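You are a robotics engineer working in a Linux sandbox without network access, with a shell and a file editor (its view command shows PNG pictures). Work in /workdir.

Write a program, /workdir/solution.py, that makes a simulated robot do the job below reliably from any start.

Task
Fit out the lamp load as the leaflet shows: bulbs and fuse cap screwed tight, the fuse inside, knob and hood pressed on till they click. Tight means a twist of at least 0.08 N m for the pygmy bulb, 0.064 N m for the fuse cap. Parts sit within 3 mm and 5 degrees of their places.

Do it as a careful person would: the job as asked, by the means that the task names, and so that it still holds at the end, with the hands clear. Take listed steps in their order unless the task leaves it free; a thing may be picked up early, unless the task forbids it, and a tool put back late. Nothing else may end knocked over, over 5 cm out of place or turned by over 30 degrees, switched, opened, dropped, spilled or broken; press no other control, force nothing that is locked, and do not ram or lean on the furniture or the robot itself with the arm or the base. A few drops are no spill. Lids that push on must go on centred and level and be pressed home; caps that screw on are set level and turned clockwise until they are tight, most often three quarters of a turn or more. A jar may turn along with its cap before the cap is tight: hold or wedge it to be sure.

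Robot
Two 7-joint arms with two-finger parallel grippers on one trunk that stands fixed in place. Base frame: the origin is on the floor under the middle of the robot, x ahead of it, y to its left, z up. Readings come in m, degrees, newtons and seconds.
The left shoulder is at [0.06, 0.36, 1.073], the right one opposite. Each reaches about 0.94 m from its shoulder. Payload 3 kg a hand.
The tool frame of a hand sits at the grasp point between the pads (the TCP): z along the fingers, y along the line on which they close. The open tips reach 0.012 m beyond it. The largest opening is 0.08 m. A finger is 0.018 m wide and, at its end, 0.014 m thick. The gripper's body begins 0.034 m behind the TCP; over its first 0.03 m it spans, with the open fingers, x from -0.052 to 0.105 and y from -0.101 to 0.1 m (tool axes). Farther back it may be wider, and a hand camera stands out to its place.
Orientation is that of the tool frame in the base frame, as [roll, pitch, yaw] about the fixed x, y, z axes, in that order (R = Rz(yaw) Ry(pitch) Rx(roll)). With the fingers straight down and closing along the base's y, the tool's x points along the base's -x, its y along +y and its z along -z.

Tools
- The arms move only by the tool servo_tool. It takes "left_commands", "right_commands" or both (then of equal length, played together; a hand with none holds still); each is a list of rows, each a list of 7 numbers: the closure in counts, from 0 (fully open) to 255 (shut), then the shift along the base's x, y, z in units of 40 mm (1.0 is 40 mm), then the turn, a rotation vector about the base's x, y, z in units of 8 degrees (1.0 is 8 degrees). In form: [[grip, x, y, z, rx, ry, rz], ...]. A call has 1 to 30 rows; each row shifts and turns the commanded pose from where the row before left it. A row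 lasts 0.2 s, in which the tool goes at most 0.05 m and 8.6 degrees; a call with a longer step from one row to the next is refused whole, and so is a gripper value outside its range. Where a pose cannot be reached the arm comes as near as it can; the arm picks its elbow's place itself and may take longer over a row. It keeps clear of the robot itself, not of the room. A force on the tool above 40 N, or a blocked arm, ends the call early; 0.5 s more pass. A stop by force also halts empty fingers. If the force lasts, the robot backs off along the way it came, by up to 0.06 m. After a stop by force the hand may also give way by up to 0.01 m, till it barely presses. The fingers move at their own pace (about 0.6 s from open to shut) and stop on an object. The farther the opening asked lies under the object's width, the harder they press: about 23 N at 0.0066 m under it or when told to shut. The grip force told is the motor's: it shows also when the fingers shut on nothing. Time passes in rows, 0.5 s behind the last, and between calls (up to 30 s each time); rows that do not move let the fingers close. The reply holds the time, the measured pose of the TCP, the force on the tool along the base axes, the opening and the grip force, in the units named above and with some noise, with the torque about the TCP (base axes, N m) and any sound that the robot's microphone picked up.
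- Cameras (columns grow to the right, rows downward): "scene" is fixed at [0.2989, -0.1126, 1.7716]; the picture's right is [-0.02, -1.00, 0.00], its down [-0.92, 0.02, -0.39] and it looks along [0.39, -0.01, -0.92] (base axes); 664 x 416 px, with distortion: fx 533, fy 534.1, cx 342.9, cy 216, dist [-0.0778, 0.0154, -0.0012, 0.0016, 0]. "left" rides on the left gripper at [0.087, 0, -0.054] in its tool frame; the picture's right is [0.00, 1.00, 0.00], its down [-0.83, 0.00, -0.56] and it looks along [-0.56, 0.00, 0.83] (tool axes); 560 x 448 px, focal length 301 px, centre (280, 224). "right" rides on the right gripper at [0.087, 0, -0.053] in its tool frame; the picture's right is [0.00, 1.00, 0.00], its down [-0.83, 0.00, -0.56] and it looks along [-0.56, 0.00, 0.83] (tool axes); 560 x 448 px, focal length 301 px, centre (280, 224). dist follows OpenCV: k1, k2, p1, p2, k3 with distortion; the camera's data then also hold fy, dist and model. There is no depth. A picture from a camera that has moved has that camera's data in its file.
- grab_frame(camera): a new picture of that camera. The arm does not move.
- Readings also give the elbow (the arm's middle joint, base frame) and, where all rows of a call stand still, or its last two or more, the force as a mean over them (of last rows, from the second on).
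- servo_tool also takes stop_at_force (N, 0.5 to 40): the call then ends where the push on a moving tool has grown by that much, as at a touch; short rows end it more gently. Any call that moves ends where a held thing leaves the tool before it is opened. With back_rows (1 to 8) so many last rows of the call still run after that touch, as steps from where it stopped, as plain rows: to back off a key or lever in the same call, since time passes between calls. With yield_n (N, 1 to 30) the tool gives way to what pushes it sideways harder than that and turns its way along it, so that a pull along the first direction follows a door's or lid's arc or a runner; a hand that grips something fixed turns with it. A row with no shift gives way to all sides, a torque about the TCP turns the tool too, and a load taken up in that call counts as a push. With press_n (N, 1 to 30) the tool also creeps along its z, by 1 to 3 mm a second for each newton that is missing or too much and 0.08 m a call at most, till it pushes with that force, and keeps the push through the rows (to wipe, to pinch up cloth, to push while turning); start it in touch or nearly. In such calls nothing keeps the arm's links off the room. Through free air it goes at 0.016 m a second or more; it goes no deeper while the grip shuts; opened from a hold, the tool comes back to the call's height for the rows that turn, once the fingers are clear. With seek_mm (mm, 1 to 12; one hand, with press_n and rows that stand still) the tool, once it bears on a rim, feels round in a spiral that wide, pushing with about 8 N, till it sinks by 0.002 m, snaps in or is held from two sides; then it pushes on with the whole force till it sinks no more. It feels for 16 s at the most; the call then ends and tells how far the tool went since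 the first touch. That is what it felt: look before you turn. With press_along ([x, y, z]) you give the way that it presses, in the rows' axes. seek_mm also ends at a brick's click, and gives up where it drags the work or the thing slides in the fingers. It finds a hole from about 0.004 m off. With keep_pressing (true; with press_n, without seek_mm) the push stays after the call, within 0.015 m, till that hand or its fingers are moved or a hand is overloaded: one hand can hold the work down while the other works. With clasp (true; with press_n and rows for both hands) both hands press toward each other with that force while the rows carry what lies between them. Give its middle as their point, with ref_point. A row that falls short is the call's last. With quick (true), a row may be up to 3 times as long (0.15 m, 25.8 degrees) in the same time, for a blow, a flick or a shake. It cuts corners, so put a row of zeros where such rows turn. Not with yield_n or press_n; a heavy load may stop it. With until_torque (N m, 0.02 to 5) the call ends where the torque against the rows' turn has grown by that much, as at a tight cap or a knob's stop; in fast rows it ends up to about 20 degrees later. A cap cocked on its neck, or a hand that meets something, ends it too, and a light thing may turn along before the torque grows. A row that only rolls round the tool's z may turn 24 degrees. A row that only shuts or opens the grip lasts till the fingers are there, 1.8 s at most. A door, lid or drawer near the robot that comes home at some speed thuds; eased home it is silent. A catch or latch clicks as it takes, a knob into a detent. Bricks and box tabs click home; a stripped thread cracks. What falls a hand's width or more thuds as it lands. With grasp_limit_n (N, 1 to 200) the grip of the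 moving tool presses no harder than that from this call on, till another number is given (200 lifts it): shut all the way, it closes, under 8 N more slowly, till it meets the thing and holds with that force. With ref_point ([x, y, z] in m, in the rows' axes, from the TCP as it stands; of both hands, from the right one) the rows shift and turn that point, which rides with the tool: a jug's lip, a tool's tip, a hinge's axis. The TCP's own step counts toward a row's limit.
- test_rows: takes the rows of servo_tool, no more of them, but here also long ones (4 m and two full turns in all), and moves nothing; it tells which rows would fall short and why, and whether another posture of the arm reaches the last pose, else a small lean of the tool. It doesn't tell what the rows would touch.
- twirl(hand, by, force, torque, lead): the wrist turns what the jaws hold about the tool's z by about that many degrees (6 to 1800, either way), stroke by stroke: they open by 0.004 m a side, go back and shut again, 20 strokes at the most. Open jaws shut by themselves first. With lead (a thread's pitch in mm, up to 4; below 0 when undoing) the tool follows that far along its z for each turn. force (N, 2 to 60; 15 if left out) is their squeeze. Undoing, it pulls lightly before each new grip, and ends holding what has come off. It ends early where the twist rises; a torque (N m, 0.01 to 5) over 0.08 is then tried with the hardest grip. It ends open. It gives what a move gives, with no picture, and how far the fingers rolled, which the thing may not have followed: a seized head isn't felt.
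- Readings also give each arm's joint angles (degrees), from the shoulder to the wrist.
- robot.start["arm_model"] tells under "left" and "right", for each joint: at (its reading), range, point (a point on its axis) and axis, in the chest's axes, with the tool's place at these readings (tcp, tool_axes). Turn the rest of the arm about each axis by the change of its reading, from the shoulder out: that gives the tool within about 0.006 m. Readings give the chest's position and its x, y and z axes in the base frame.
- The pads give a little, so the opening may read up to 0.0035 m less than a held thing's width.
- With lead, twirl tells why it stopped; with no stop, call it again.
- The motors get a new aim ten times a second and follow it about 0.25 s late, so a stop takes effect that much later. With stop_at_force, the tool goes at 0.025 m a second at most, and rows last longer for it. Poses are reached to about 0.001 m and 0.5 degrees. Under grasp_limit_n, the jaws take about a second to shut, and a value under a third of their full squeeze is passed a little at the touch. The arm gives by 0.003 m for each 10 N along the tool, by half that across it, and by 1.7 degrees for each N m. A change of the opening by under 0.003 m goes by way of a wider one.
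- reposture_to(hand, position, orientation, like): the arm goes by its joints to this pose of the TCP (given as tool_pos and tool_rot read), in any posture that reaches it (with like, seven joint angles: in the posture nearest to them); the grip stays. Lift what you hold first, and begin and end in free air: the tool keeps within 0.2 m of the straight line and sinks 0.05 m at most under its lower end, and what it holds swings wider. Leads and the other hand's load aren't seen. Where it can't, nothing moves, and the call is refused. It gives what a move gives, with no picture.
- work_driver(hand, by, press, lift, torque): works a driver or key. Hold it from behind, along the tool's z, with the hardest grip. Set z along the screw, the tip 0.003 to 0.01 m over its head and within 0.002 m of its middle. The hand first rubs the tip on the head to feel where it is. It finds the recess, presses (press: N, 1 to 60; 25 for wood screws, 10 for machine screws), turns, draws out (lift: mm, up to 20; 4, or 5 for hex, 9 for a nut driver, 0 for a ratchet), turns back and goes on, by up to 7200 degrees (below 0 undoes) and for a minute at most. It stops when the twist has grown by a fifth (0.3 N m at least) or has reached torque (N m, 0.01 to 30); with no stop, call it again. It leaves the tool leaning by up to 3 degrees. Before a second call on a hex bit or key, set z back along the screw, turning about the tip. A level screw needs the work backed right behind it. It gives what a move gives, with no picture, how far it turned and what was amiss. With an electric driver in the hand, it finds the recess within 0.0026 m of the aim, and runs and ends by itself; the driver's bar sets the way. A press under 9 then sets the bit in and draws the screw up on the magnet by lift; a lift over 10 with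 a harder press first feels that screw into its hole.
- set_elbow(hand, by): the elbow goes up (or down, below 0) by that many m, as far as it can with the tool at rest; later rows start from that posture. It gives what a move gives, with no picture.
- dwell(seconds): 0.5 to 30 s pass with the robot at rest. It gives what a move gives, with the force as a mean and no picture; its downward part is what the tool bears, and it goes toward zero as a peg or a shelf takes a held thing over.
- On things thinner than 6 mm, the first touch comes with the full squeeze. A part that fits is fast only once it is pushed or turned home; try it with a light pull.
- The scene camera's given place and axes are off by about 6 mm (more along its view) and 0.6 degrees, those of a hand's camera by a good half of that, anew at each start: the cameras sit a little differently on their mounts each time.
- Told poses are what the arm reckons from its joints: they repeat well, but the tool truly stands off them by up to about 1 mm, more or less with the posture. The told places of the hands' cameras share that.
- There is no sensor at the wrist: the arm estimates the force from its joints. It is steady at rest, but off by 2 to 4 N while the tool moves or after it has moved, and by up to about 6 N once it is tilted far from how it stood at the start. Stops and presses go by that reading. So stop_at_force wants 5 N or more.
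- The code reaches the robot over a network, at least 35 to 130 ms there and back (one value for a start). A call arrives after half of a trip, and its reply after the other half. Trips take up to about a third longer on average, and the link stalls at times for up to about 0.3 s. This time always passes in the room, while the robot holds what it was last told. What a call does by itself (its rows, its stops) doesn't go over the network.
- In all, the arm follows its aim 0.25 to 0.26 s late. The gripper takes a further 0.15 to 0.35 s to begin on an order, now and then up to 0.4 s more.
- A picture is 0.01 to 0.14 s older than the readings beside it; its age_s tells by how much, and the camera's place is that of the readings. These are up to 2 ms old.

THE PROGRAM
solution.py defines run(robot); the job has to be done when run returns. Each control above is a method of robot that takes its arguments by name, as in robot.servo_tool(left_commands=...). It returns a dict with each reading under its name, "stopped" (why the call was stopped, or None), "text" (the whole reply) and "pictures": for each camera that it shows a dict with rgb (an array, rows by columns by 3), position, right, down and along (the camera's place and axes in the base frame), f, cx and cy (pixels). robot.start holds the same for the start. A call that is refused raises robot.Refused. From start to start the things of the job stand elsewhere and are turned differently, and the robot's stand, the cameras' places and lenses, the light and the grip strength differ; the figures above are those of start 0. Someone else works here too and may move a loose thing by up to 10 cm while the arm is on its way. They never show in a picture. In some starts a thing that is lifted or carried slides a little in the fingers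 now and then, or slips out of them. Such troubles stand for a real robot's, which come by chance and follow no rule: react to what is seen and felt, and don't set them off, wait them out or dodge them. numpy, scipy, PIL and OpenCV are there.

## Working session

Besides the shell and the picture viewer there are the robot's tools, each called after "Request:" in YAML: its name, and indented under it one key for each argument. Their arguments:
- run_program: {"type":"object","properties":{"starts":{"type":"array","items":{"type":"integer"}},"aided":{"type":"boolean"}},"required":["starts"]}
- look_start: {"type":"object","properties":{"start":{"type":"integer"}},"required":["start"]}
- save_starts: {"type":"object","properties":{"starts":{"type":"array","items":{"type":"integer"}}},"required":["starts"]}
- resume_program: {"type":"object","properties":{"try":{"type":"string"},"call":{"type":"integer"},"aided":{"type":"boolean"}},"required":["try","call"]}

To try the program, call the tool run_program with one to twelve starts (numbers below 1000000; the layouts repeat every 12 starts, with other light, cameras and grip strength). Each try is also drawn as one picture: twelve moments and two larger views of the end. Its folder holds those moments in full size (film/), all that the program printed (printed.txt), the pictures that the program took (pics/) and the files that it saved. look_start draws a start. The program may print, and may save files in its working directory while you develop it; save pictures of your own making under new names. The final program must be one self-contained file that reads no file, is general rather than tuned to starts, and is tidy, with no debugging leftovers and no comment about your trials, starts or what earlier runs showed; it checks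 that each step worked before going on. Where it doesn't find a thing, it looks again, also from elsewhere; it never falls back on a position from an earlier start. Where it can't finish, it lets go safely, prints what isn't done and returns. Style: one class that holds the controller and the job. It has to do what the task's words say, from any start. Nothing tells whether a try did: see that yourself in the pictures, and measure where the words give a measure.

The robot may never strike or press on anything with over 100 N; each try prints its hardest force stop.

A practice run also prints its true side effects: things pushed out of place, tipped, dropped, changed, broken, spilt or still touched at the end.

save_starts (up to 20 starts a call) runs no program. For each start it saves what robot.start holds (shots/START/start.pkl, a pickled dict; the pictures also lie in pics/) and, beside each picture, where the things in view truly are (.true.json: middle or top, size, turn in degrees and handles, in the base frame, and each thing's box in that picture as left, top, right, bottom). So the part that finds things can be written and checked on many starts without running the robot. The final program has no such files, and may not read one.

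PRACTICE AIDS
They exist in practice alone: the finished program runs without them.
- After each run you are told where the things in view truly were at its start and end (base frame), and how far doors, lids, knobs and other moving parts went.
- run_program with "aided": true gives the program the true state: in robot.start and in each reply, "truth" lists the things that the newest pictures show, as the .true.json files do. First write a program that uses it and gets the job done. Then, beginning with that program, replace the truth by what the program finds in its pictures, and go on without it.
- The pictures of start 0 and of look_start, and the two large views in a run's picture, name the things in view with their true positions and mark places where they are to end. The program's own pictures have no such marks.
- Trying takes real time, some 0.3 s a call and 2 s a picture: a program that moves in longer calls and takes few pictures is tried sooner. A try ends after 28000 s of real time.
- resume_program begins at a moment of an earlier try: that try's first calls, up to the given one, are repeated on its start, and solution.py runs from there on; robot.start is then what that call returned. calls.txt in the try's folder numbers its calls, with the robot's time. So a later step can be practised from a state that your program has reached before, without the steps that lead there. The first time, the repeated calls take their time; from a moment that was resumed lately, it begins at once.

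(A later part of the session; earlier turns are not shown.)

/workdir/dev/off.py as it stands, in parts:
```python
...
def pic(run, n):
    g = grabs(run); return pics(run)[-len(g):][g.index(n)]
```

Request:
run_program:
  starts: [33,34,35,36,37,38,39,40,41,42,43,44]
  aided: true

```text
start 33: the program ran to its end; ended at 305 s after 195 calls; force stops 0; side effects: none; picture: runs/026_start33/film.png
truly, at the start (base frame, m): slim fuse middle [0.841, 0.243, 0.76], turned -92.0 degrees; pygmy bulb middle [0.7, 0.247, 0.771], turned -92.0 degrees; pygmy bulb middle [0.747, 0.245, 0.771], turned -92.0 degrees; pygmy bulb middle [0.794, 0.244, 0.771], turned -92.0 degrees; fuse cap middle [0.709, 0.158, 0.753], turned -88.0 degrees; cream knob middle [0.685, 0.052, 0.749], turned -103.0 degrees; amber hood middle [0.781, -0.099, 0.78], turned -8.0 degrees; soldering iron middle [0.66, 0.5, 0.802], turned 0.0 degrees; iron cord middle [0.658, 0.429, 0.767]; iron rest middle [0.67, 0.5, 0.789], turned -90.0 degrees; bulb rack middle [0.77, 0.245, 0.748], turned -92.0 degrees; brass wool middle [0.7, 0.6, 0.783], slid to -0.0 (shut 0.0, open 0.012); brass wool pot middle [0.7, 0.6, 0.775], turned -90.0 degrees; temperature dial middle [0.836, 0.499, 0.79], turned to 0.0 degrees (shut 0.0, open 240.0); lamp load case middle [0.795, 0.06, 0.772], turned -90.0 degrees; soldering station switch middle [0.855, 0.553, 0.798], slid to 0.0 (shut 0.0, open 0.01)
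truly, at the end (base frame, m): pygmy bulb middle [0.817, 0.016, 0.822], turned -157.0 degrees; pygmy bulb middle [0.818, 0.104, 0.822], turned -145.0 degrees; pygmy bulb middle [0.818, 0.06, 0.823], turned -171.0 degrees; fuse cap middle [0.767, 0.119, 0.804], turned -145.0 degrees; cream knob middle [0.766, 0.003, 0.79], turned -82.0 degrees; amber hood middle [0.818, 0.06, 0.817], turned -90.0 degrees; bulb rack middle [0.77, 0.245, 0.748], turned -92.0 degrees; iron cord middle [0.658, 0.429, 0.767]; soldering iron middle [0.66, 0.5, 0.802], turned 0.0 degrees; lamp load case middle [0.796, 0.061, 0.772], turned -90.0 degrees; iron rest middle [0.67, 0.5, 0.789], turned -90.0 degrees
truly, parts that move: brass wool slides from 0 (shut) to 12 (open) mm: -0 at the start, -0 to -0 on the way, -0 at the end; temperature dial turns from 0 (shut) to 240 (open) degrees: 0 at the start, 0 to 0 on the way, 0 at the end; soldering station switch slides from 0 (shut) to 10 (open) mm: 0 at the start, 0 to 0 on the way, 0 at the end; top drawer unit drawer slides from 0 (shut) to 485 (open) mm: 0 at the start, 0 to 0 on the way, 0 at the end; middle drawer unit drawer slides from 0 (shut) to 485 (open) mm: 0 at the start, 0 to 0 on the way, 0 at the end
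t 305 wall 446 calls 195

start 34: the program ran to its end; ended at 295 s after 178 calls; force stops 0; side effects: none; picture: runs/026_start34/film.png
truly, at the start (base frame, m): slim fuse middle [0.853, 0.213, 0.76], turned -85.0 degrees; pygmy bulb middle [0.713, 0.2, 0.771], turned -85.0 degrees; pygmy bulb middle [0.76, 0.204, 0.771], turned -85.0 degrees; pygmy bulb middle [0.807, 0.209, 0.771], turned -85.0 degrees; fuse cap middle [0.667, 0.139, 0.753], turned -90.0 degrees; cream knob middle [0.689, 0.059, 0.749], turned -55.0 degrees; amber hood middle [0.82, -0.088, 0.78], turned -1.0 degrees; iron cord middle [0.658, 0.429, 0.767]; soldering iron middle [0.66, 0.5, 0.802], turned 0.0 degrees; iron rest middle [0.671, 0.5, 0.789], turned -90.0 degrees; leaflet middle [0.81, -0.384, 0.873], turned -91.0 degrees; bulb rack middle [0.783, 0.207, 0.748], turned -85.0 degrees
truly, at the end (base frame, m): pygmy bulb middle [0.817, 0.016, 0.822], turned -150.0 degrees; pygmy bulb middle [0.817, 0.104, 0.822], turned -142.0 degrees; pygmy bulb middle [0.817, 0.06, 0.823], turned -166.0 degrees; fuse cap middle [0.766, 0.118, 0.803], turned -146.0 degrees; cream knob middle [0.766, 0.002, 0.79], turned -35.0 degrees; amber hood middle [0.817, 0.06, 0.817], turned -90.0 degrees; iron cord middle [0.658, 0.429, 0.767]; bulb rack middle [0.783, 0.207, 0.748], turned -85.0 degrees; soldering iron middle [0.66, 0.5, 0.802], turned 0.0 degrees; lamp load case middle [0.795, 0.06, 0.772], turned -90.0 degrees; iron rest middle [0.671, 0.5, 0.789], turned -90.0 degrees; leaflet middle [0.81, -0.384, 0.873], turned -91.0 degrees
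truly, parts that move: top drawer unit drawer slides from 0 (shut) to 485 (open) mm: 0 at the start, 0 to 0 on the way, 0 at the end; top middle parts cabinet drawer slides from 0 (shut) to 125 (open) mm: 0 at the start, 0 to 0 on the way, 0 at the end; top right parts cabinet drawer slides from 0 (shut) to 125 (open) mm: 0 at the start, 0 to 0 on the way, 0 at the end; middle middle parts cabinet drawer slides from 0 (shut) to 125 (open) mm: 0 at the start, 0 to 0 on the way, 0 at the end; bottom left parts cabinet drawer slides from 0 (shut) to 125 (open) mm: 0 at the start, 0 to 0 on the way, 0 at the end; middle drawer unit drawer slides from 0 (shut) to 485 (open) mm: 0 at the start, 0 to 0 on the way, 0 at the end
t 295 wall 421 calls 178

start 35: the program ran to its end; ended at 596 s after 316 calls; force stops 0; side effects: none; picture: runs/026_start35/film.png
truly, at the start (base frame, m): slim fuse middle [0.843, 0.196, 0.76], turned -91.0 degrees; pygmy bulb middle [0.702, 0.199, 0.771], turned -91.0 degrees; pygmy bulb middle [0.749, 0.198, 0.771], turned -91.0 degrees; pygmy bulb middle [0.796, 0.197, 0.771], turned -91.0 degrees; fuse cap middle [0.684, 0.086, 0.753], turned -103.0 degrees; cream knob middle [0.712, 0.008, 0.749], turned -88.0 degrees; amber hood middle [0.809, -0.099, 0.78], turned 6.0 degrees; soldering iron middle [0.66, 0.5, 0.802], turned 0.0 degrees; iron cord middle [0.658, 0.429, 0.767]; iron rest middle [0.671, 0.5, 0.789], turned -90.0 degrees; bulb rack middle [0.772, 0.198, 0.748], turned -91.0 degrees; lamp load case middle [0.795, 0.06, 0.772], turned -90.0 degrees; brass wool middle [0.7, 0.6, 0.783], slid to -0.0 (shut 0.0, open 0.012); brass wool pot middle [0.7, 0.6, 0.775], turned -90.0 degrees
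truly, at the end (base frame, m): pygmy bulb middle [0.817, 0.016, 0.822], turned -157.0 degrees; pygmy bulb middle [0.817, 0.104, 0.822], turned -146.0 degrees; pygmy bulb middle [0.817, 0.06, 0.823], turned -170.0 degrees; fuse cap middle [0.766, 0.118, 0.804], turned -159.0 degrees; cream knob middle [0.766, 0.002, 0.79], turned -79.0 degrees; amber hood middle [0.669, 0.125, 0.78], turned -1.0 degrees; bulb rack middle [0.771, 0.198, 0.748], turned -91.0 degrees; iron cord middle [0.658, 0.429, 0.767]; soldering iron middle [0.66, 0.5, 0.802], turned 0.0 degrees; lamp load case middle [0.795, 0.06, 0.772], turned -90.0 degrees; iron rest middle [0.671, 0.5, 0.789], turned -90.0 degrees
truly, parts that move: brass wool slides from 0 (shut) to 12 (open) mm: -0 at the start, -0 to -0 on the way, -0 at the end; top drawer unit drawer slides from 0 (shut) to 485 (open) mm: 0 at the start, 0 to 0 on the way, 0 at the end; temperature dial turns from 0 (shut) to 240 (open) degrees: 0 at the start, 0 to 0 on the way, 0 at the end; bottom left parts cabinet drawer slides from 0 (shut) to 125 (open) mm: 0 at the start, 0 to 0 on the way, 0 at the end; middle drawer unit drawer slides from 0 (shut) to 485 (open) mm: 0 at the start, 0 to 0 on the way, 0 at the end
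Stopped: the hood could not be fitted. Not done: hood
t 596 wall 921 calls 316

start 36: the program ran to its end; ended at 326 s after 205 calls; force stops 0; side effects: none; picture: runs/026_start36/film.png
truly, at the start (base frame, m): slim fuse middle [0.837, 0.224, 0.76], turned -88.0 degrees; pygmy bulb middle [0.696, 0.218, 0.771], turned -88.0 degrees; pygmy bulb middle [0.743, 0.22, 0.771], turned -88.0 degrees; pygmy bulb middle [0.79, 0.222, 0.771], turned -88.0 degrees; fuse cap middle [0.681, 0.076, 0.753], turned -95.0 degrees; cream knob middle [0.687, -0.016, 0.749], turned -91.0 degrees; amber hood middle [0.751, -0.105, 0.78], turned 11.0 degrees; iron cord middle [0.658, 0.429, 0.767]; soldering iron middle [0.66, 0.5, 0.802], turned 0.0 degrees; bulb rack middle [0.766, 0.221, 0.748], turned -88.0 degrees; iron rest middle [0.67, 0.5, 0.789], turned -90.0 degrees; lamp load case middle [0.795, 0.06, 0.772], turned -90.0 degrees
truly, at the end (base frame, m): pygmy bulb middle [0.817, 0.016, 0.822], turned -151.0 degrees; pygmy bulb middle [0.818, 0.104, 0.822], turned -143.0 degrees; pygmy bulb middle [0.817, 0.06, 0.823], turned -167.0 degrees; fuse cap middle [0.767, 0.118, 0.803], turned -151.0 degrees; cream knob middle [0.766, 0.002, 0.79], turned -71.0 degrees; amber hood middle [0.817, 0.06, 0.817], turned -90.0 degrees; bulb rack middle [0.766, 0.221, 0.748], turned -88.0 degrees; iron cord middle [0.658, 0.429, 0.767]; soldering iron middle [0.66, 0.5, 0.802], turned 0.0 degrees; lamp load case middle [0.795, 0.06, 0.772], turned -90.0 degrees; iron rest middle [0.67, 0.5, 0.789], turned -90.0 degrees
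truly, parts that move: top drawer unit drawer slides from 0 (shut) to 485 (open) mm: 0 at the start, 0 to 0 on the way, 0 at the end; temperature dial turns from 0 (shut) to 240 (open) degrees: 0 at the start, 0 to 0 on the way, 0 at the end; soldering station switch slides from 0 (shut) to 10 (open) mm: 0 at the start, 0 to 0 on the way, 0 at the end; middle drawer unit drawer slides from 0 (shut) to 485 (open) mm: 0 at the start, 0 to 0 on the way, 0 at the end
t 326 wall 459 calls 205

start 37: the program ran to its end; ended at 340 s after 215 calls; force stops 0; side effects: none; picture: runs/026_start37/film.png
truly, at the start (base frame, m): pygmy bulb middle [0.736, 0.211, 0.771], turned -97.0 degrees; pygmy bulb middle [0.782, 0.205, 0.771], turned -97.0 degrees; pygmy bulb middle [0.829, 0.2, 0.771], turned -97.0 degrees; fuse cap middle [0.697, 0.14, 0.753], turned -66.0 degrees; cream knob middle [0.697, 0.068, 0.749], turned -98.0 degrees; amber hood middle [0.741, -0.094, 0.78], turned 5.0 degrees; soldering iron middle [0.66, 0.5, 0.802], turned 0.0 degrees; iron cord middle [0.658, 0.429, 0.767]; iron rest middle [0.671, 0.5, 0.789], turned -90.0 degrees; lamp load case middle [0.795, 0.06, 0.772], turned -90.0 degrees; bulb rack middle [0.805, 0.202, 0.748], turned -97.0 degrees
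truly, at the end (base frame, m): pygmy bulb middle [0.817, 0.016, 0.822], turned -161.0 degrees; pygmy bulb middle [0.817, 0.104, 0.822], turned -153.0 degrees; pygmy bulb middle [0.817, 0.06, 0.823], turned -168.0 degrees; fuse cap middle [0.766, 0.118, 0.804], turned -119.0 degrees; cream knob middle [0.766, 0.002, 0.79], turned -88.0 degrees; amber hood middle [0.817, 0.06, 0.817], turned -90.0 degrees; iron cord middle [0.658, 0.429, 0.767]; soldering iron middle [0.66, 0.5, 0.802], turned 0.0 degrees; bulb rack middle [0.805, 0.202, 0.748], turned -97.0 degrees; lamp load case middle [0.795, 0.06, 0.772], turned -90.0 degrees; iron rest middle [0.671, 0.5, 0.789], turned -90.0 degrees
truly, parts that move: top drawer unit drawer slides from 0 (shut) to 485 (open) mm: 0 at the start, 0 to 0 on the way, 0 at the end; top middle parts cabinet drawer slides from 0 (shut) to 125 (open) mm: 0 at the start, 0 to 0 on the way, 0 at the end; temperature dial turns from 0 (shut) to 240 (open) degrees: 0 at the start, 0 to 0 on the way, 0 at the end; middle middle parts cabinet drawer slides from 0 (shut) to 125 (open) mm: 0 at the start, 0 to 0 on the way, 0 at the end; bottom left parts cabinet drawer slides from 0 (shut) to 125 (open) mm: 0 at the start, 0 to 0 on the way, 0 at the end; middle drawer unit drawer slides from 0 (shut) to 485 (open) mm: 0 at the start, 0 to 0 on the way, 0 at the end
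t 340 wall 504 calls 215

start 38: the program ran to its end; ended at 302 s after 189 calls; force stops 0; side effects: none; picture: runs/026_start38/film.png
truly, at the start (base frame, m): slim fuse middle [0.868, 0.24, 0.76], turned -84.0 degrees; pygmy bulb middle [0.727, 0.226, 0.771], turned -84.0 degrees; pygmy bulb middle [0.774, 0.231, 0.771], turned -84.0 degrees; pygmy bulb middle [0.821, 0.235, 0.771], turned -84.0 degrees; fuse cap middle [0.706, 0.172, 0.753], turned -79.0 degrees; cream knob middle [0.661, 0.031, 0.749], turned -114.0 degrees; amber hood middle [0.77, -0.112, 0.78], turned -3.0 degrees; soldering iron middle [0.66, 0.5, 0.802], turned 0.0 degrees; iron cord middle [0.658, 0.429, 0.767]; lamp load case middle [0.795, 0.06, 0.772], turned -90.0 degrees; iron rest middle [0.67, 0.5, 0.789], turned -90.0 degrees; leaflet middle [0.899, -0.383, 0.873], turned -90.0 degrees; brass wool middle [0.7, 0.6, 0.783], slid to -0.0 (shut 0.0, open 0.012); bulb rack middle [0.797, 0.233, 0.748], turned -84.0 degrees; brass wool pot middle [0.7, 0.6, 0.775], turned -90.0 degrees; film capacitor middle [1.083, -0.098, 0.923], turned -107.0 degrees
truly, at the end (base frame, m): pygmy bulb middle [0.817, 0.016, 0.822], turned -147.0 degrees; pygmy bulb middle [0.818, 0.104, 0.822], turned -141.0 degrees; pygmy bulb middle [0.818, 0.06, 0.823], turned -165.0 degrees; fuse cap middle [0.767, 0.119, 0.804], turned -106.0 degrees; cream knob middle [0.766, 0.003, 0.79], turned -95.0 degrees; amber hood middle [0.818, 0.06, 0.817], turned -91.0 degrees; iron cord middle [0.658, 0.429, 0.767]; bulb rack middle [0.797, 0.233, 0.748], turned -85.0 degrees; soldering iron middle [0.66, 0.5, 0.802], turned 0.0 degrees; lamp load case middle [0.796, 0.06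, 0.772], turned -91.0 degrees; iron rest middle [0.67, 0.5, 0.789], turned -90.0 degrees
truly, parts that move: brass wool slides from 0 (shut) to 12 (open) mm: -0 at the start, -0 to -0 on the way, -0 at the end; temperature dial turns from 0 (shut) to 240 (open) degrees: 0 at the start, 0 to 0 on the way, 0 at the end; top drawer unit drawer slides from 0 (shut) to 485 (open) mm: 0 at the start, 0 to 0 on the way, 0 at the end; soldering station switch slides from 0 (shut) to 10 (open) mm: 0 at the start, 0 to 0 on the way, 0 at the end; bottom left parts cabinet drawer slides from 0 (shut) to 125 (open) mm: 0 at the start, 0 to 0 on the way, 0 at the end; middle left parts cabinet drawer slides from 0 (shut) to 125 (open) mm: 0 at the start, 0 to 0 on the way, 0 at the end; middle drawer unit drawer slides from 0 (shut) to 485 (open) mm: 0 at the start, 0 to 0 on the way, 0 at the end; top middle parts cabinet drawer slides from 0 (shut) to 125 (open) mm: 0 at the start, 0 to 0 on the way, 0 at the end
t 302 wall 458 calls 189

start 39: the program ran to its end; ended at 810 s after 471 calls; force stops 0; side effects: none; picture: runs/026_start39/film.png
truly, at the start (base frame, m): slim fuse middle [0.902, 0.216, 0.76], turned -86.0 degrees; pygmy bulb middle [0.761, 0.205, 0.771], turned -86.0 degrees; pygmy bulb middle [0.808, 0.209, 0.771], turned -86.0 degrees; pygmy bulb middle [0.855, 0.212, 0.771], turned -86.0 degrees; fuse cap middle [0.705, 0.007, 0.753], turned -110.0 degrees; cream knob middle [0.683, 0.064, 0.749], turned -86.0 degrees; amber hood middle [0.762, -0.101, 0.78], turned 6.0 degrees; soldering iron middle [0.66, 0.5, 0.802], turned 0.0 degrees; iron cord middle [0.658, 0.429, 0.767]; iron rest middle [0.671, 0.5, 0.789],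 turned -90.0 degrees; leaflet middle [0.867, -0.382, 0.873], turned -91.0 degrees; brass wool middle [0.7, 0.6, 0.783], slid to -0.0 (shut 0.0, open 0.012); brass wool pot middle [0.7, 0.6, 0.775], turned -90.0 degrees; temperature dial middle [0.836, 0.499, 0.79], turned to 0.0 degrees (shut 0.0, open 240.0); soldering station switch middle [0.855, 0.553, 0.798], slid to 0.0 (shut 0.0, open 0.01); bulb rack middle [0.831, 0.211, 0.748], turned -86.0 degrees
truly, at the end (base frame, m): pygmy bulb middle [0.818, 0.016, 0.822], turned -151.0 degrees; pygmy bulb middle [0.818, 0.104, 0.822], turned -142.0 degrees; pygmy bulb middle [0.818, 0.06, 0.823], turned -137.0 degrees; fuse cap middle [0.767, 0.118, 0.804], turned -157.0 degrees; cream knob middle [0.767, 0.002, 0.79], turned -68.0 degrees; amber hood middle [0.675, 0.109, 0.798], turned -1.0 degrees; iron cord middle [0.658, 0.429, 0.767]; soldering iron middle [0.66, 0.5, 0.802], turned 0.0 degrees; lamp load case middle [0.796, 0.06, 0.772], turned -90.0 degrees; bulb rack middle [0.831, 0.211, 0.748], turned -86.0 degrees; iron rest middle [0.671, 0.5, 0.789], turned -90.0 degrees
truly, parts that move: brass wool slides from 0 (shut) to 12 (open) mm: -0 at the start, -0 to -0 on the way, -0 at the end; temperature dial turns from 0 (shut) to 240 (open) degrees: 0 at the start, 0 to 0 on the way, 0 at the end; soldering station switch slides from 0 (shut) to 10 (open) mm: 0 at the start, 0 to 0 on the way, 0 at the end; top drawer unit drawer slides from 0 (shut) to 485 (open) mm: 0 at the start, 0 to 0 on the way, 0 at the end; bottom left parts cabinet drawer slides from 0 (shut) to 125 (open) mm: 0 at the start, 0 to 0 on the way, 0 at the end; middle left parts cabinet drawer slides from 0 (shut) to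 125 (open) mm: 0 at the start, 0 to 0 on the way, 0 at the end; middle drawer unit drawer slides from 0 (shut) to 485 (open) mm: 0 at the start, 0 to 0 on the way, 0 at the end; top middle parts cabinet drawer slides from 0 (shut) to 125 (open) mm: 0 at the start, 0 to 0 on the way, 0 at the end
Stopped: the hood could not be fitted. Not done: hood
t 810 wall 1345 calls 471

start 40: the program ran to its end; ended at 344 s after 212 calls; force stops 0; side effects: none; picture: runs/026_start40/film.png
truly, at the start (base frame, m): slim fuse middle [0.821, 0.202, 0.76], turned -102.0 degrees; pygmy bulb middle [0.683, 0.23, 0.771], turned -102.0 degrees; pygmy bulb middle [0.729, 0.221, 0.771], turned -102.0 degrees; pygmy bulb middle [0.775, 0.211, 0.771], turned -102.0 degrees; fuse cap middle [0.659, 0.093, 0.753], turned -112.0 degrees; cream knob middle [0.671, 0.003, 0.749], turned -82.0 degrees; amber hood middle [0.762, -0.106, 0.78], turned -9.0 degrees; soldering iron middle [0.66, 0.5, 0.802], turned 0.0 degrees; iron cord middle [0.658, 0.429, 0.767]; iron rest middle [0.671, 0.5, 0.789], turned -90.0 degrees; lamp load case middle [0.795, 0.06, 0.772], turned -90.0 degrees; brass wool middle [0.7, 0.6, 0.783], slid to -0.0 (shut 0.0, open 0.012); brass wool pot middle [0.7, 0.6, 0.775], turned -90.0 degrees; bulb rack middle [0.752, 0.216, 0.748], turned -102.0 degrees; temperature dial middle [0.836, 0.499, 0.79], turned to 0.0 degrees (shut 0.0, open 240.0)
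truly, at the end (base frame, m): pygmy bulb middle [0.817, 0.016, 0.822], turned -167.0 degrees; pygmy bulb middle [0.817, 0.104, 0.822], turned -159.0 degrees; pygmy bulb middle [0.817, 0.06, 0.823], turned 176.0 degrees; fuse cap middle [0.766, 0.118, 0.803], turned -171.0 degrees; cream knob middle [0.766, 0.002, 0.79], turned -64.0 degrees; amber hood middle [0.817, 0.06, 0.817], turned -91.0 degrees; bulb rack middle [0.752, 0.216, 0.748], turned -102.0 degrees; iron cord middle [0.658, 0.429, 0.767]; soldering iron middle [0.66, 0.5, 0.802], turned 0.0 degrees; lamp load case middle [0.795, 0.06, 0.772], turned -90.0 degrees; iron rest middle [0.671, 0.5, 0.789], turned -90.0 degrees
truly, parts that move: brass wool slides from 0 (shut) to 12 (open) mm: -0 at the start, -0 to -0 on the way, -0 at the end; temperature dial turns from 0 (shut) to 240 (open) degrees: 0 at the start, 0 to 0 on the way, 0 at the end; top drawer unit drawer slides from 0 (shut) to 485 (open) mm: 0 at the start, 0 to 0 on the way, 0 at the end; soldering station switch slides from 0 (shut) to 10 (open) mm: 0 at the start, 0 to 0 on the way, 0 at the end; middle drawer unit drawer slides from 0 (shut) to 485 (open) mm: 0 at the start, 0 to 0 on the way, 0 at the end
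t 344 wall 494 calls 212

start 41: the program ran to its end; ended at 490 s after 251 calls; force stops 0; side effects: none; picture: runs/026_start41/film.png
truly, at the start (base frame, m): slim fuse middle [0.902, 0.221, 0.76], turned -92.0 degrees; pygmy bulb middle [0.761, 0.226, 0.771], turned -92.0 degrees; pygmy bulb middle [0.808, 0.225, 0.771], turned -92.0 degrees; pygmy bulb middle [0.855, 0.223, 0.771], turned -92.0 degrees; fuse cap middle [0.671, 0.075, 0.753], turned -86.0 degrees; cream knob middle [0.701, 0.025, 0.749], turned -88.0 degrees; amber hood middle [0.781, -0.106, 0.78], turned 9.0 degrees; iron cord middle [0.658, 0.429, 0.767]; soldering iron middle [0.66, 0.5, 0.802], turned 0.0 degrees; iron rest middle [0.671, 0.5, 0.789], turned -90.0 degrees; leaflet middle [0.899, -0.383, 0.873], turned -90.0 degrees; bulb rack middle [0.831, 0.224, 0.748], turned -92.0 degrees; lamp load case middle [0.795, 0.06, 0.772], turned -90.0 degrees
truly, at the end (base frame, m): pygmy bulb middle [0.817, 0.016, 0.822], turned -155.0 degrees; pygmy bulb middle [0.817, 0.104, 0.822], turned -146.0 degrees; pygmy bulb middle [0.817, 0.06, 0.823], turned -170.0 degrees; fuse cap middle [0.766, 0.118, 0.804], turned -141.0 degrees; cream knob middle [0.766, 0.002, 0.79], turned -79.0 degrees; amber hood middle [0.674, 0.108, 0.798], turned 0.0 degrees; iron cord middle [0.658, 0.429, 0.767]; soldering iron middle [0.66, 0.5, 0.802], turned 0.0 degrees; lamp load case middle [0.795, 0.06, 0.772], turned -90.0 degrees; bulb rack middle [0.831, 0.224, 0.748], turned -92.0 degrees; iron rest middle [0.671, 0.5, 0.789], turned -90.0 degrees
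truly, parts that move: top drawer unit drawer slides from 0 (shut) to 485 (open) mm: 0 at the start, 0 to 0 on the way, 0 at the end; bottom left parts cabinet drawer slides from 0 (shut) to 125 (open) mm: 0 at the start, 0 to 0 on the way, 0 at the end; middle left parts cabinet drawer slides from 0 (shut) to 125 (open) mm: 0 at the start, 0 to 0 on the way, 0 at the end; middle drawer unit drawer slides from 0 (shut) to 485 (open) mm: 0 at the start, 0 to 0 on the way, 0 at the end
Stopped: the hood could not be fitted. Not done: hood
t 490 wall 730 calls 251

start 42: the program ran to its end; ended at 337 s after 200 calls; force stops 0; side effects: none; picture: runs/026_start42/film.png
truly, at the start (base frame, m): pygmy bulb middle [0.69, 0.224, 0.771], turned -88.0 degrees; pygmy bulb middle [0.737, 0.226, 0.771], turned -88.0 degrees; pygmy bulb middle [0.784, 0.228, 0.771], turned -88.0 degrees; fuse cap middle [0.657, 0.118, 0.753], turned -69.0 degrees; cream knob middle [0.688, 0.022, 0.749], turned -58.0 degrees; amber hood middle [0.792, -0.093, 0.78], turned -12.0 degrees; lamp load case middle [0.795, 0.06, 0.772], turned -90.0 degrees; soldering iron middle [0.66, 0.5, 0.802], turned 0.0 degrees; iron cord middle [0.658, 0.429, 0.767]; leaflet middle [0.899, -0.383, 0.873], turned -90.0 degrees; iron rest middle [0.67, 0.5, 0.789], turned -90.0 degrees; bulb rack middle [0.76, 0.227, 0.748], turned -88.0 degrees
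truly, at the end (base frame, m): pygmy bulb middle [0.816, 0.016, 0.822], turned -147.0 degrees; pygmy bulb middle [0.817, 0.104, 0.822], turned -144.0 degrees; pygmy bulb middle [0.817, 0.06, 0.823], turned -167.0 degrees; fuse cap middle [0.766, 0.118, 0.804], turned -125.0 degrees; cream knob middle [0.765, 0.002, 0.79], turned -38.0 degrees; amber hood middle [0.817, 0.06, 0.817], turned -90.0 degrees; bulb rack middle [0.76, 0.227, 0.748], turned -88.0 degrees; iron cord middle [0.658, 0.429, 0.767]; soldering iron middle [0.66, 0.5, 0.802], turned 0.0 degrees; lamp load case middle [0.795, 0.06, 0.772], turned -90.0 degrees; iron rest middle [0.67, 0.5, 0.789], turned -90.0 degrees
truly, parts that move: top drawer unit drawer slides from 0 (shut) to 485 (open) mm: 0 at the start, 0 to 0 on the way, 0 at the end; top middle parts cabinet drawer slides from 0 (shut) to 125 (open) mm: 0 at the start, 0 to 0 on the way, 0 at the end; temperature dial turns from 0 (shut) to 240 (open) degrees: 0 at the start, 0 to 0 on the way, 0 at the end; soldering station switch slides from 0 (shut) to 10 (open) mm: 0 at the start, 0 to 0 on the way, 0 at the end; brass wool slides from 0 (shut) to 12 (open) mm: -0 at the start, -0 to -0 on the way, -0 at the end; middle drawer unit drawer slides from 0 (shut) to 485 (open) mm: 0 at the start, 0 to 0 on the way, 0 at the end
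t 337 wall 477 calls 200

start 43: the program ran to its end; ended at 326 s after 199 calls; force stops 0; side effects: none; picture: runs/026_start43/film.png
truly, at the start (base frame, m): slim fuse middle [0.83, 0.195, 0.76], turned -104.0 degrees; pygmy bulb middle [0.693, 0.23, 0.771], turned -104.0 degrees; pygmy bulb middle [0.739, 0.218, 0.771], turned -104.0 degrees; pygmy bulb middle [0.784, 0.207, 0.771], turned -104.0 degrees; fuse cap middle [0.657, 0.048, 0.753], turned -72.0 degrees; cream knob middle [0.674, -0.024, 0.749], turned -115.0 degrees; amber hood middle [0.81, -0.09, 0.78], turned -10.0 degrees; soldering iron middle [0.66, 0.5, 0.802], turned 0.0 degrees; iron cord middle [0.658, 0.429, 0.767]; iron rest middle [0.671, 0.5, 0.789], turned -90.0 degrees; bulb rack middle [0.761, 0.213, 0.748], turned -104.0 degrees
truly, at the end (base frame, m): pygmy bulb middle [0.817, 0.016, 0.822], turned -169.0 degrees; pygmy bulb middle [0.817, 0.104, 0.822], turned -160.0 degrees; pygmy bulb middle [0.817, 0.06, 0.823], turned 176.0 degrees; fuse cap middle [0.766, 0.118, 0.804], turned -120.0 degrees; cream knob middle [0.765, 0.002, 0.79], turned -96.0 degrees; amber hood middle [0.817, 0.06, 0.817], turned -90.0 degrees; bulb rack middle [0.761, 0.213, 0.748], turned -104.0 degrees; iron cord middle [0.658, 0.429, 0.767]; soldering iron middle [0.66, 0.5, 0.802], turned 0.0 degrees; lamp load case middle [0.795, 0.06, 0.772], turned -90.0 degrees; iron rest middle [0.671, 0.5, 0.789], turned -90.0 degrees
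truly, parts that move: top drawer unit drawer slides from 0 (shut) to 485 (open) mm: 0 at the start, 0 to 0 on the way, 0 at the end; top middle parts cabinet drawer slides from 0 (shut) to 125 (open) mm: 0 at the start, 0 to 0 on the way, 0 at the end; middle middle parts cabinet drawer slides from 0 (shut) to 125 (open) mm: 0 at the start, 0 to 0 on the way, 0 at the end; middle left parts cabinet drawer slides from 0 (shut) to 125 (open) mm: 0 at the start, 0 to 0 on the way, 0 at the end; top right parts cabinet drawer slides from 0 (shut) to 125 (open) mm: 0 at the start, 0 to 0 on the way, 0 at the end; brass wool slides from 0 (shut) to 12 (open) mm: -0 at the start, -0 to -0 on the way, -0 at the end; bottom left parts cabinet drawer slides from 0 (shut) to 125 (open) mm: 0 at the start, 0 to 0 on the way, 0 at the end; middle drawer unit drawer slides from 0 (shut) to 485 (open) mm: 0 at the start, 0 to 0 on the way, 0 at the end
t 326 wall 476 calls 199

start 44: the program ran to its end; ended at 302 s after 188 calls; force stops 0; side effects: none; picture: runs/026_start44/film.png
truly, at the start (base frame, m): slim fuse middle [0.806, 0.219, 0.76], turned -85.0 degrees; pygmy bulb middle [0.666, 0.207, 0.771], turned -85.0 degrees; pygmy bulb middle [0.713, 0.211, 0.771], turned -85.0 degrees; pygmy bulb middle [0.759, 0.215, 0.771], turned -85.0 degrees; fuse cap middle [0.705, 0.081, 0.753], turned -124.0 degrees; cream knob middle [0.671, 0.028, 0.749], turned -129.0 degrees; amber hood middle [0.737, -0.087, 0.78], turned 0.0 degrees; soldering iron middle [0.66, 0.5, 0.802], turned 0.0 degrees; iron cord middle [0.658, 0.429, 0.767]; iron rest middle [0.67, 0.5, 0.789], turned -90.0 degrees; bulb rack middle [0.735, 0.213, 0.748], turned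 -85.0 degrees; brass wool middle [0.7, 0.6, 0.783], slid to -0.0 (shut 0.0, open 0.012); brass wool pot middle [0.7, 0.6, 0.775], turned -90.0 degrees; lamp load case middle [0.795, 0.06, 0.772], turned -90.0 degrees; temperature dial middle [0.836, 0.499, 0.79], turned to 0.0 degrees (shut 0.0, open 240.0)
truly, at the end (base frame, m): pygmy bulb middle [0.817, 0.016, 0.822], turned -150.0 degrees; pygmy bulb middle [0.817, 0.104, 0.822], turned -143.0 degrees; pygmy bulb middle [0.817, 0.06, 0.823], turned -166.0 degrees; fuse cap middle [0.766, 0.119, 0.803], turned 177.0 degrees; cream knob middle [0.766, 0.003, 0.79], turned -109.0 degrees; amber hood middle [0.817, 0.06, 0.817], turned -90.0 degrees; bulb rack middle [0.735, 0.213, 0.748], turned -85.0 degrees; iron cord middle [0.658, 0.429, 0.767]; soldering iron middle [0.66, 0.5, 0.802], turned 0.0 degrees; lamp load case middle [0.795, 0.06, 0.772], turned -90.0 degrees; iron rest middle [0.67, 0.5, 0.789], turned -90.0 degrees
truly, parts that move: brass wool slides from 0 (shut) to 12 (open) mm: -0 at the start, -0 to -0 on the way, -0 at the end; temperature dial turns from 0 (shut) to 240 (open) degrees: 0 at the start, 0 to 0 on the way, 0 at the end; top drawer unit drawer slides from 0 (shut) to 485 (open) mm: 0 at the start, 0 to 0 on the way, 0 at the end; bottom left parts cabinet drawer slides from 0 (shut) to 125 (open) mm: 0 at the start, 0 to 0 on the way, 0 at the end; middle drawer unit drawer slides from 0 (shut) to 485 (open) mm: 0 at the start, 0 to 0 on the way, 0 at the end
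t 302 wall 436 calls 188
```

```bash
cd /workdir/dev; python3 ev.py 026 | awk '/^026/{n=0} {if (n++<9) print}' | cut -c1-200
```

```text
026_start33 END 305s wall 446 [T   snaps 2
026_start34 END 295s wall 421 [T   snaps 2
026_start35 END 596s wall 921 [T NOT ALL DONE {'survey hood': 23, 'set_in hood': 23, 'put_down hood': 1} snaps 1
     #170 set_in hood: track case -> False err(-0.2 -0.4 1.0)
     #172 survey hood: track case -> False err(-0.2 -0.4 1.0)
     #182 set_in hood: track case -> False err(-0.3 -0.2 1.1)
     #184 survey hood: track case -> False err(-0.3 -0.2 1.1)
     #194 set_in hood: track case -> False err(-0.3 -0.1 1.2)
     #198 set_in hood: track case -> False err(-0.6 -0.4 1.1)
     #200 survey hood: track case -> False err(-0.6 -0.4 1.1)
     #210 set_in hood: track case -> False err(-0.3 -0.1 1.2)
026_start36 END 326s wall 459 [T   snaps 2
026_start37 END 340s wall 504 [T   snaps 2
026_start38 END 302s wall 458 [T   snaps 2
026_start39 END 810s wall 1345 [ NOT ALL DONE {'set_in fuse': 2, 'survey hood': 24, 'set_in hood': 23, 'put_down hood': 1} snaps 1
     #199 set_in hood: track case -> False err(0.3 0.1 0.7)
     #201 survey hood: track case -> False err(0.3 0.1 0.7)
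     #211 set_in hood: track case -> False err(0.0 0.0 1.0)
     #213 survey hood: track case -> False err(0.0 0.0 1.0)
     #223 set_in hood: track case -> False err(-0.0 -0.0 0.8)
     #225 survey hood: track case -> False err(-0.0 -0.0 0.8)
     #235 set_in hood: track case -> False err(-0.0 0.0 1.1)
     #237 survey hood: track case -> False err(-0.0 0.0 1.1)
026_start40 END 344s wall 494 [T  {'survey hood': 2, 'pick hood': 2} snaps 2
     #175 pick hood: track hood -> False err(-59.4 -23.5 -0.9)
     #185 search hood err(0.5 -0.7 -0.8)tilt 0
026_start41 END 490s wall 730 [T NOT ALL DONE {'survey hood': 23, 'set_in hood': 23, 'put_down hood': 1} snaps 1
     #158 set_in hood: track case -> False err(0.0 -0.9 0.8)
     #162 set_in hood: track case -> False err(-0.1 -1.1 0.9)
     #166 set_in hood: track case -> False err(-0.3 -1.3 1.0)
     #170 set_in hood: track case -> False err(-0.2 -0.9 0.9)
     #174 set_in hood: track case -> False err(-0.2 -0.9 0.8)
     #180 set_in hood: track case -> False err(-0.3 -1.0 0.9)
     #184 set_in hood: track case -> False err(0.0 -0.9 0.9)
     #188 set_in hood: track case -> False err(0.1 -1.0 0.9)
026_start42 END 337s wall 477 [T  {'survey fuse cap': 2, 'pick fuse cap': 2} snaps 2
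     #109 pick fuse cap: track fuse cap -> False err(-57.8 24.1 -0.2)
     #119 search fuse cap err(-0.1 -0.7 -0.3)tilt 0
026_start43 END 326s wall 476 [T  {'survey knob': 2, 'pick knob': 2} snaps 2
     #138 pick knob: track knob -> False err(10.1 -53.5 0.1)
     #149 search knob err(0.6 0.8 0.2)tilt 0
026_start44 END 302s wall 436 [T   snaps 2
```

```bash
cd /workdir/dev; for r in 35 41 39 36 33; do echo == $r; awk '/>> set_in hood/{f=1} f' ../runs/026_start$r/log.txt | grep "track_in\|track case\|>>" | head -11 | cut -c1-120; done; cat > /tmp/v.py <<'E'
import sys; sys.path.insert(0, '/workdir/dev')
from off import *
ims = [cv2.imread(pic(r, n))[::-1, ::-1] for r, n in (('026_start35', 170), ('026_start35', 172), ('026_start41', 158), ('026_start41', 160))]
cv2.imwrite('/workdir/pics/h.png', np.vstack([np.hstack(ims[:2]), np.hstack(ims[2:])]))
E
python3 /tmp/v.py
```

```text
== 35
>> set_in hood #168 281s wall 408
 track_in_hand hood -> True 1.00/84 0.99/89 (816.4 59.9 854.4) h-90.4 t0.3 inhand (38.9 -0.0 60.6) h-0.2 t134.9 err(0.2 
 track case -> False 0.34/33 0.34/32 (794.8 59.6 739.2) h-0.4 t0.0  err(-0.2 -0.4 1.0) true yaw -90.0 tilt 0 
>> survey hood #170 285s wall 416
 track case -> False 0.43/286 0.43/286 (794.8 59.6 739.2) h-0.4 t0.0  err(-0.2 -0.4 1.0) true yaw -90.0 tilt 0 
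 track case -> True 0.50/1982 0.50/1982 (794.7 59.9 739.3) h-0.3 t0.1  err(-0.3 -0.2 1.1) true yaw -90.0 tilt 0 
>> set_in hood #180 304s wall 448
 track_in_hand hood -> True 1.00/84 1.00/85 (816.6 60.3 854.3) h-90.3 t0.3 inhand (38.9 0.0 60.6) h-0.2 t134.8 err(0.5 -
 track case -> False 0.36/35 0.37/35 (794.7 59.9 739.3) h-0.3 t0.1  err(-0.3 -0.2 1.1) true yaw -90.0 tilt 0 
>> survey hood #182 308s wall 455
 track case -> False 0.44/285 0.44/285 (794.7 59.9 739.3) h-0.3 t0.1  err(-0.3 -0.2 1.1) true yaw -90.0 tilt 0 
== 41
>> set_in hood #156 267s wall 399
 track_in_hand hood -> True 1.00/76 1.00/84 (817.6 58.3 853.9) h-90.0 t0.2 inhand (33.6 0.0 62.7) h-0.0 t139.8 err(0.5 -
 track case -> False 0.31/46 0.31/46 (795.0 59.1 739.0) h-0.0 t0.0  err(0.0 -0.9 0.8) true yaw -90.0 tilt 0 
>> survey hood #158 272s wall 407
 track case -> True 0.50/285 0.50/285 (794.9 58.9 739.1) h0.0 t0.0  err(-0.1 -1.1 0.9) true yaw -90.0 tilt 0 
>> set_in hood #160 277s wall 415
 track_in_hand hood -> True 1.00/76 1.00/82 (816.5 58.7 853.8) h-90.1 t0.2 inhand (33.7 0.0 62.7) h-0.0 t139.7 err(0.5 -
 track case -> False 0.27/46 0.27/46 (794.9 58.9 739.1) h0.0 t0.0  err(-0.1 -1.1 0.9) true yaw -90.0 tilt 0 
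>> survey hood #162 281s wall 423
 track case -> True 0.55/285 0.55/285 (794.7 58.7 739.2) h-0.1 t0.0  err(-0.3 -1.3 1.0) true yaw -90.0 tilt 0 
>> set_in hood #164 286s wall 430
== 39
>> set_in hood #197 297s wall 447
 track_in_hand hood -> True 0.97/129 0.83/120 (818.7 60.0 853.6) h-90.2 t0.3 inhand (22.1 0.2 67.9) h0.1 t149.8 err(0.6 
 track case -> False 0.43/166 0.43/166 (795.3 60.1 738.9) h-0.2 t0.0  err(0.3 0.1 0.7) true yaw -90.0 tilt 0 
>> survey hood #199 302s wall 454
 track case -> False 0.42/285 0.41/285 (795.3 60.1 738.9) h-0.2 t0.0  err(0.3 0.1 0.7) true yaw -90.0 tilt 0 
 track case -> True 0.48/2020 0.48/2020 (795.0 60.0 739.2) h-0.1 t0.1  err(0.0 0.0 1.0) true yaw -90.0 tilt 0 
>> set_in hood #209 320s wall 485
 track_in_hand hood -> True 0.99/129 0.68/169 (817.9 60.0 853.6) h-90.0 t0.1 inhand (22.2 0.1 68.0) h0.1 t149.8 err(0.9 
 track case -> False 0.42/166 0.42/166 (795.0 60.0 739.2) h-0.1 t0.1  err(0.0 0.0 1.0) true yaw -90.0 tilt 0 
>> survey hood #211 324s wall 491
 track case -> False 0.38/285 0.38/285 (795.0 60.0 739.2) h-0.1 t0.1  err(0.0 0.0 1.0) true yaw -90.0 tilt 0 
== 36
>> set_in hood #185 296s wall 420
 track_in_hand hood -> True 1.00/103 0.98/150 (816.3 59.1 855.2) h-89.7 t0.1 inhand (22.4 -0.1 68.1) h-0.5 t149.9 err(-0
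 track case -> True 0.53/166 0.53/166 (794.5 59.0 739.9) h-0.5 t0.1  err(-0.5 -1.0 1.7) true yaw -90.0 tilt 0 
 track_in_hand hood -> True 1.00/103 0.97/155 (816.1 57.9 847.6) h-90.2 t0.2 inhand (22.4 -0.1 68.1) h-0.4 t149.9 err(-0
 track case -> True 0.50/167 0.50/167 (794.6 59.2 739.9) h-0.4 t0.1  err(-0.4 -0.8 1.7) true yaw -90.0 tilt 0 
 track_in_hand hood -> True 0.99/103 0.97/149 (816.2 59.2 786.8) h-90.1 t0.2 inhand (22.5 -0.2 68.0) h-0.6 t149.8 err(-0
 track case -> True 0.58/391 0.58/391 (794.7 59.1 739.8) h-0.3 t0.1  err(-0.3 -1.0 1.6) true yaw -90.0 tilt 0 
 track_in_hand hood -> True 1.00/103 0.98/149 (816.2 59.2 786.8) h-90.1 t0.2 inhand (22.5 -0.2 68.0) h-0.6 t149.8 err(-0
 track case -> True 0.58/390 0.58/390 (794.7 59.0 739.8) h-0.3 t0.1  err(-0.3 -1.0 1.6) true yaw -90.0 tilt 0 
>> press  #196 312s wall 444
>> check_seated hood #202 319s wall 453
== 33
>> set_in hood #175 276s wall 408
 track_in_hand hood -> True 1.00/200 1.00/200 (817.8 60.5 854.9) h-90.2 t0.3 inhand (22.2 -0.0 68.2) h-0.1 t150.0 err(-0
 track case -> True 0.66/205 0.66/205 (795.9 60.3 740.5) h-0.1 t0.1  err(-0.1 0.3 2.3) true yaw -90.0 tilt 0 
 track_in_hand hood -> True 1.00/200 1.00/200 (817.5 61.2 847.9) h-90.2 t0.3 inhand (22.2 0.0 68.2) h-0.1 t150.0 err(0.3
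 track case -> True 0.67/215 0.67/215 (796.0 60.4 740.3) h-0.1 t0.1  err(-0.0 0.4 2.1) true yaw -90.0 tilt 0 
 track_in_hand hood -> True 1.00/200 1.00/200 (817.1 60.7 786.8) h-90.2 t0.3 inhand (22.3 0.0 68.2) h-0.1 t149.9 err(-0.
 track case -> True 0.66/451 0.66/451 (795.9 60.1 740.3) h0.0 t0.2  err(-0.2 0.1 2.1) true yaw -90.0 tilt 0 
 track_in_hand hood -> True 1.00/200 1.00/200 (817.4 60.9 787.7) h-89.7 t0.3 inhand (22.3 0.0 68.2) h-0.1 t149.9 err(0.3
 track case -> True 0.69/453 0.69/453 (796.1 60.2 740.3) h-0.0 t0.2  err(-0.0 0.1 2.1) true yaw -90.0 tilt 0 
>> press  #186 291s wall 431
>> check_seated hood #192 298s wall 440
```

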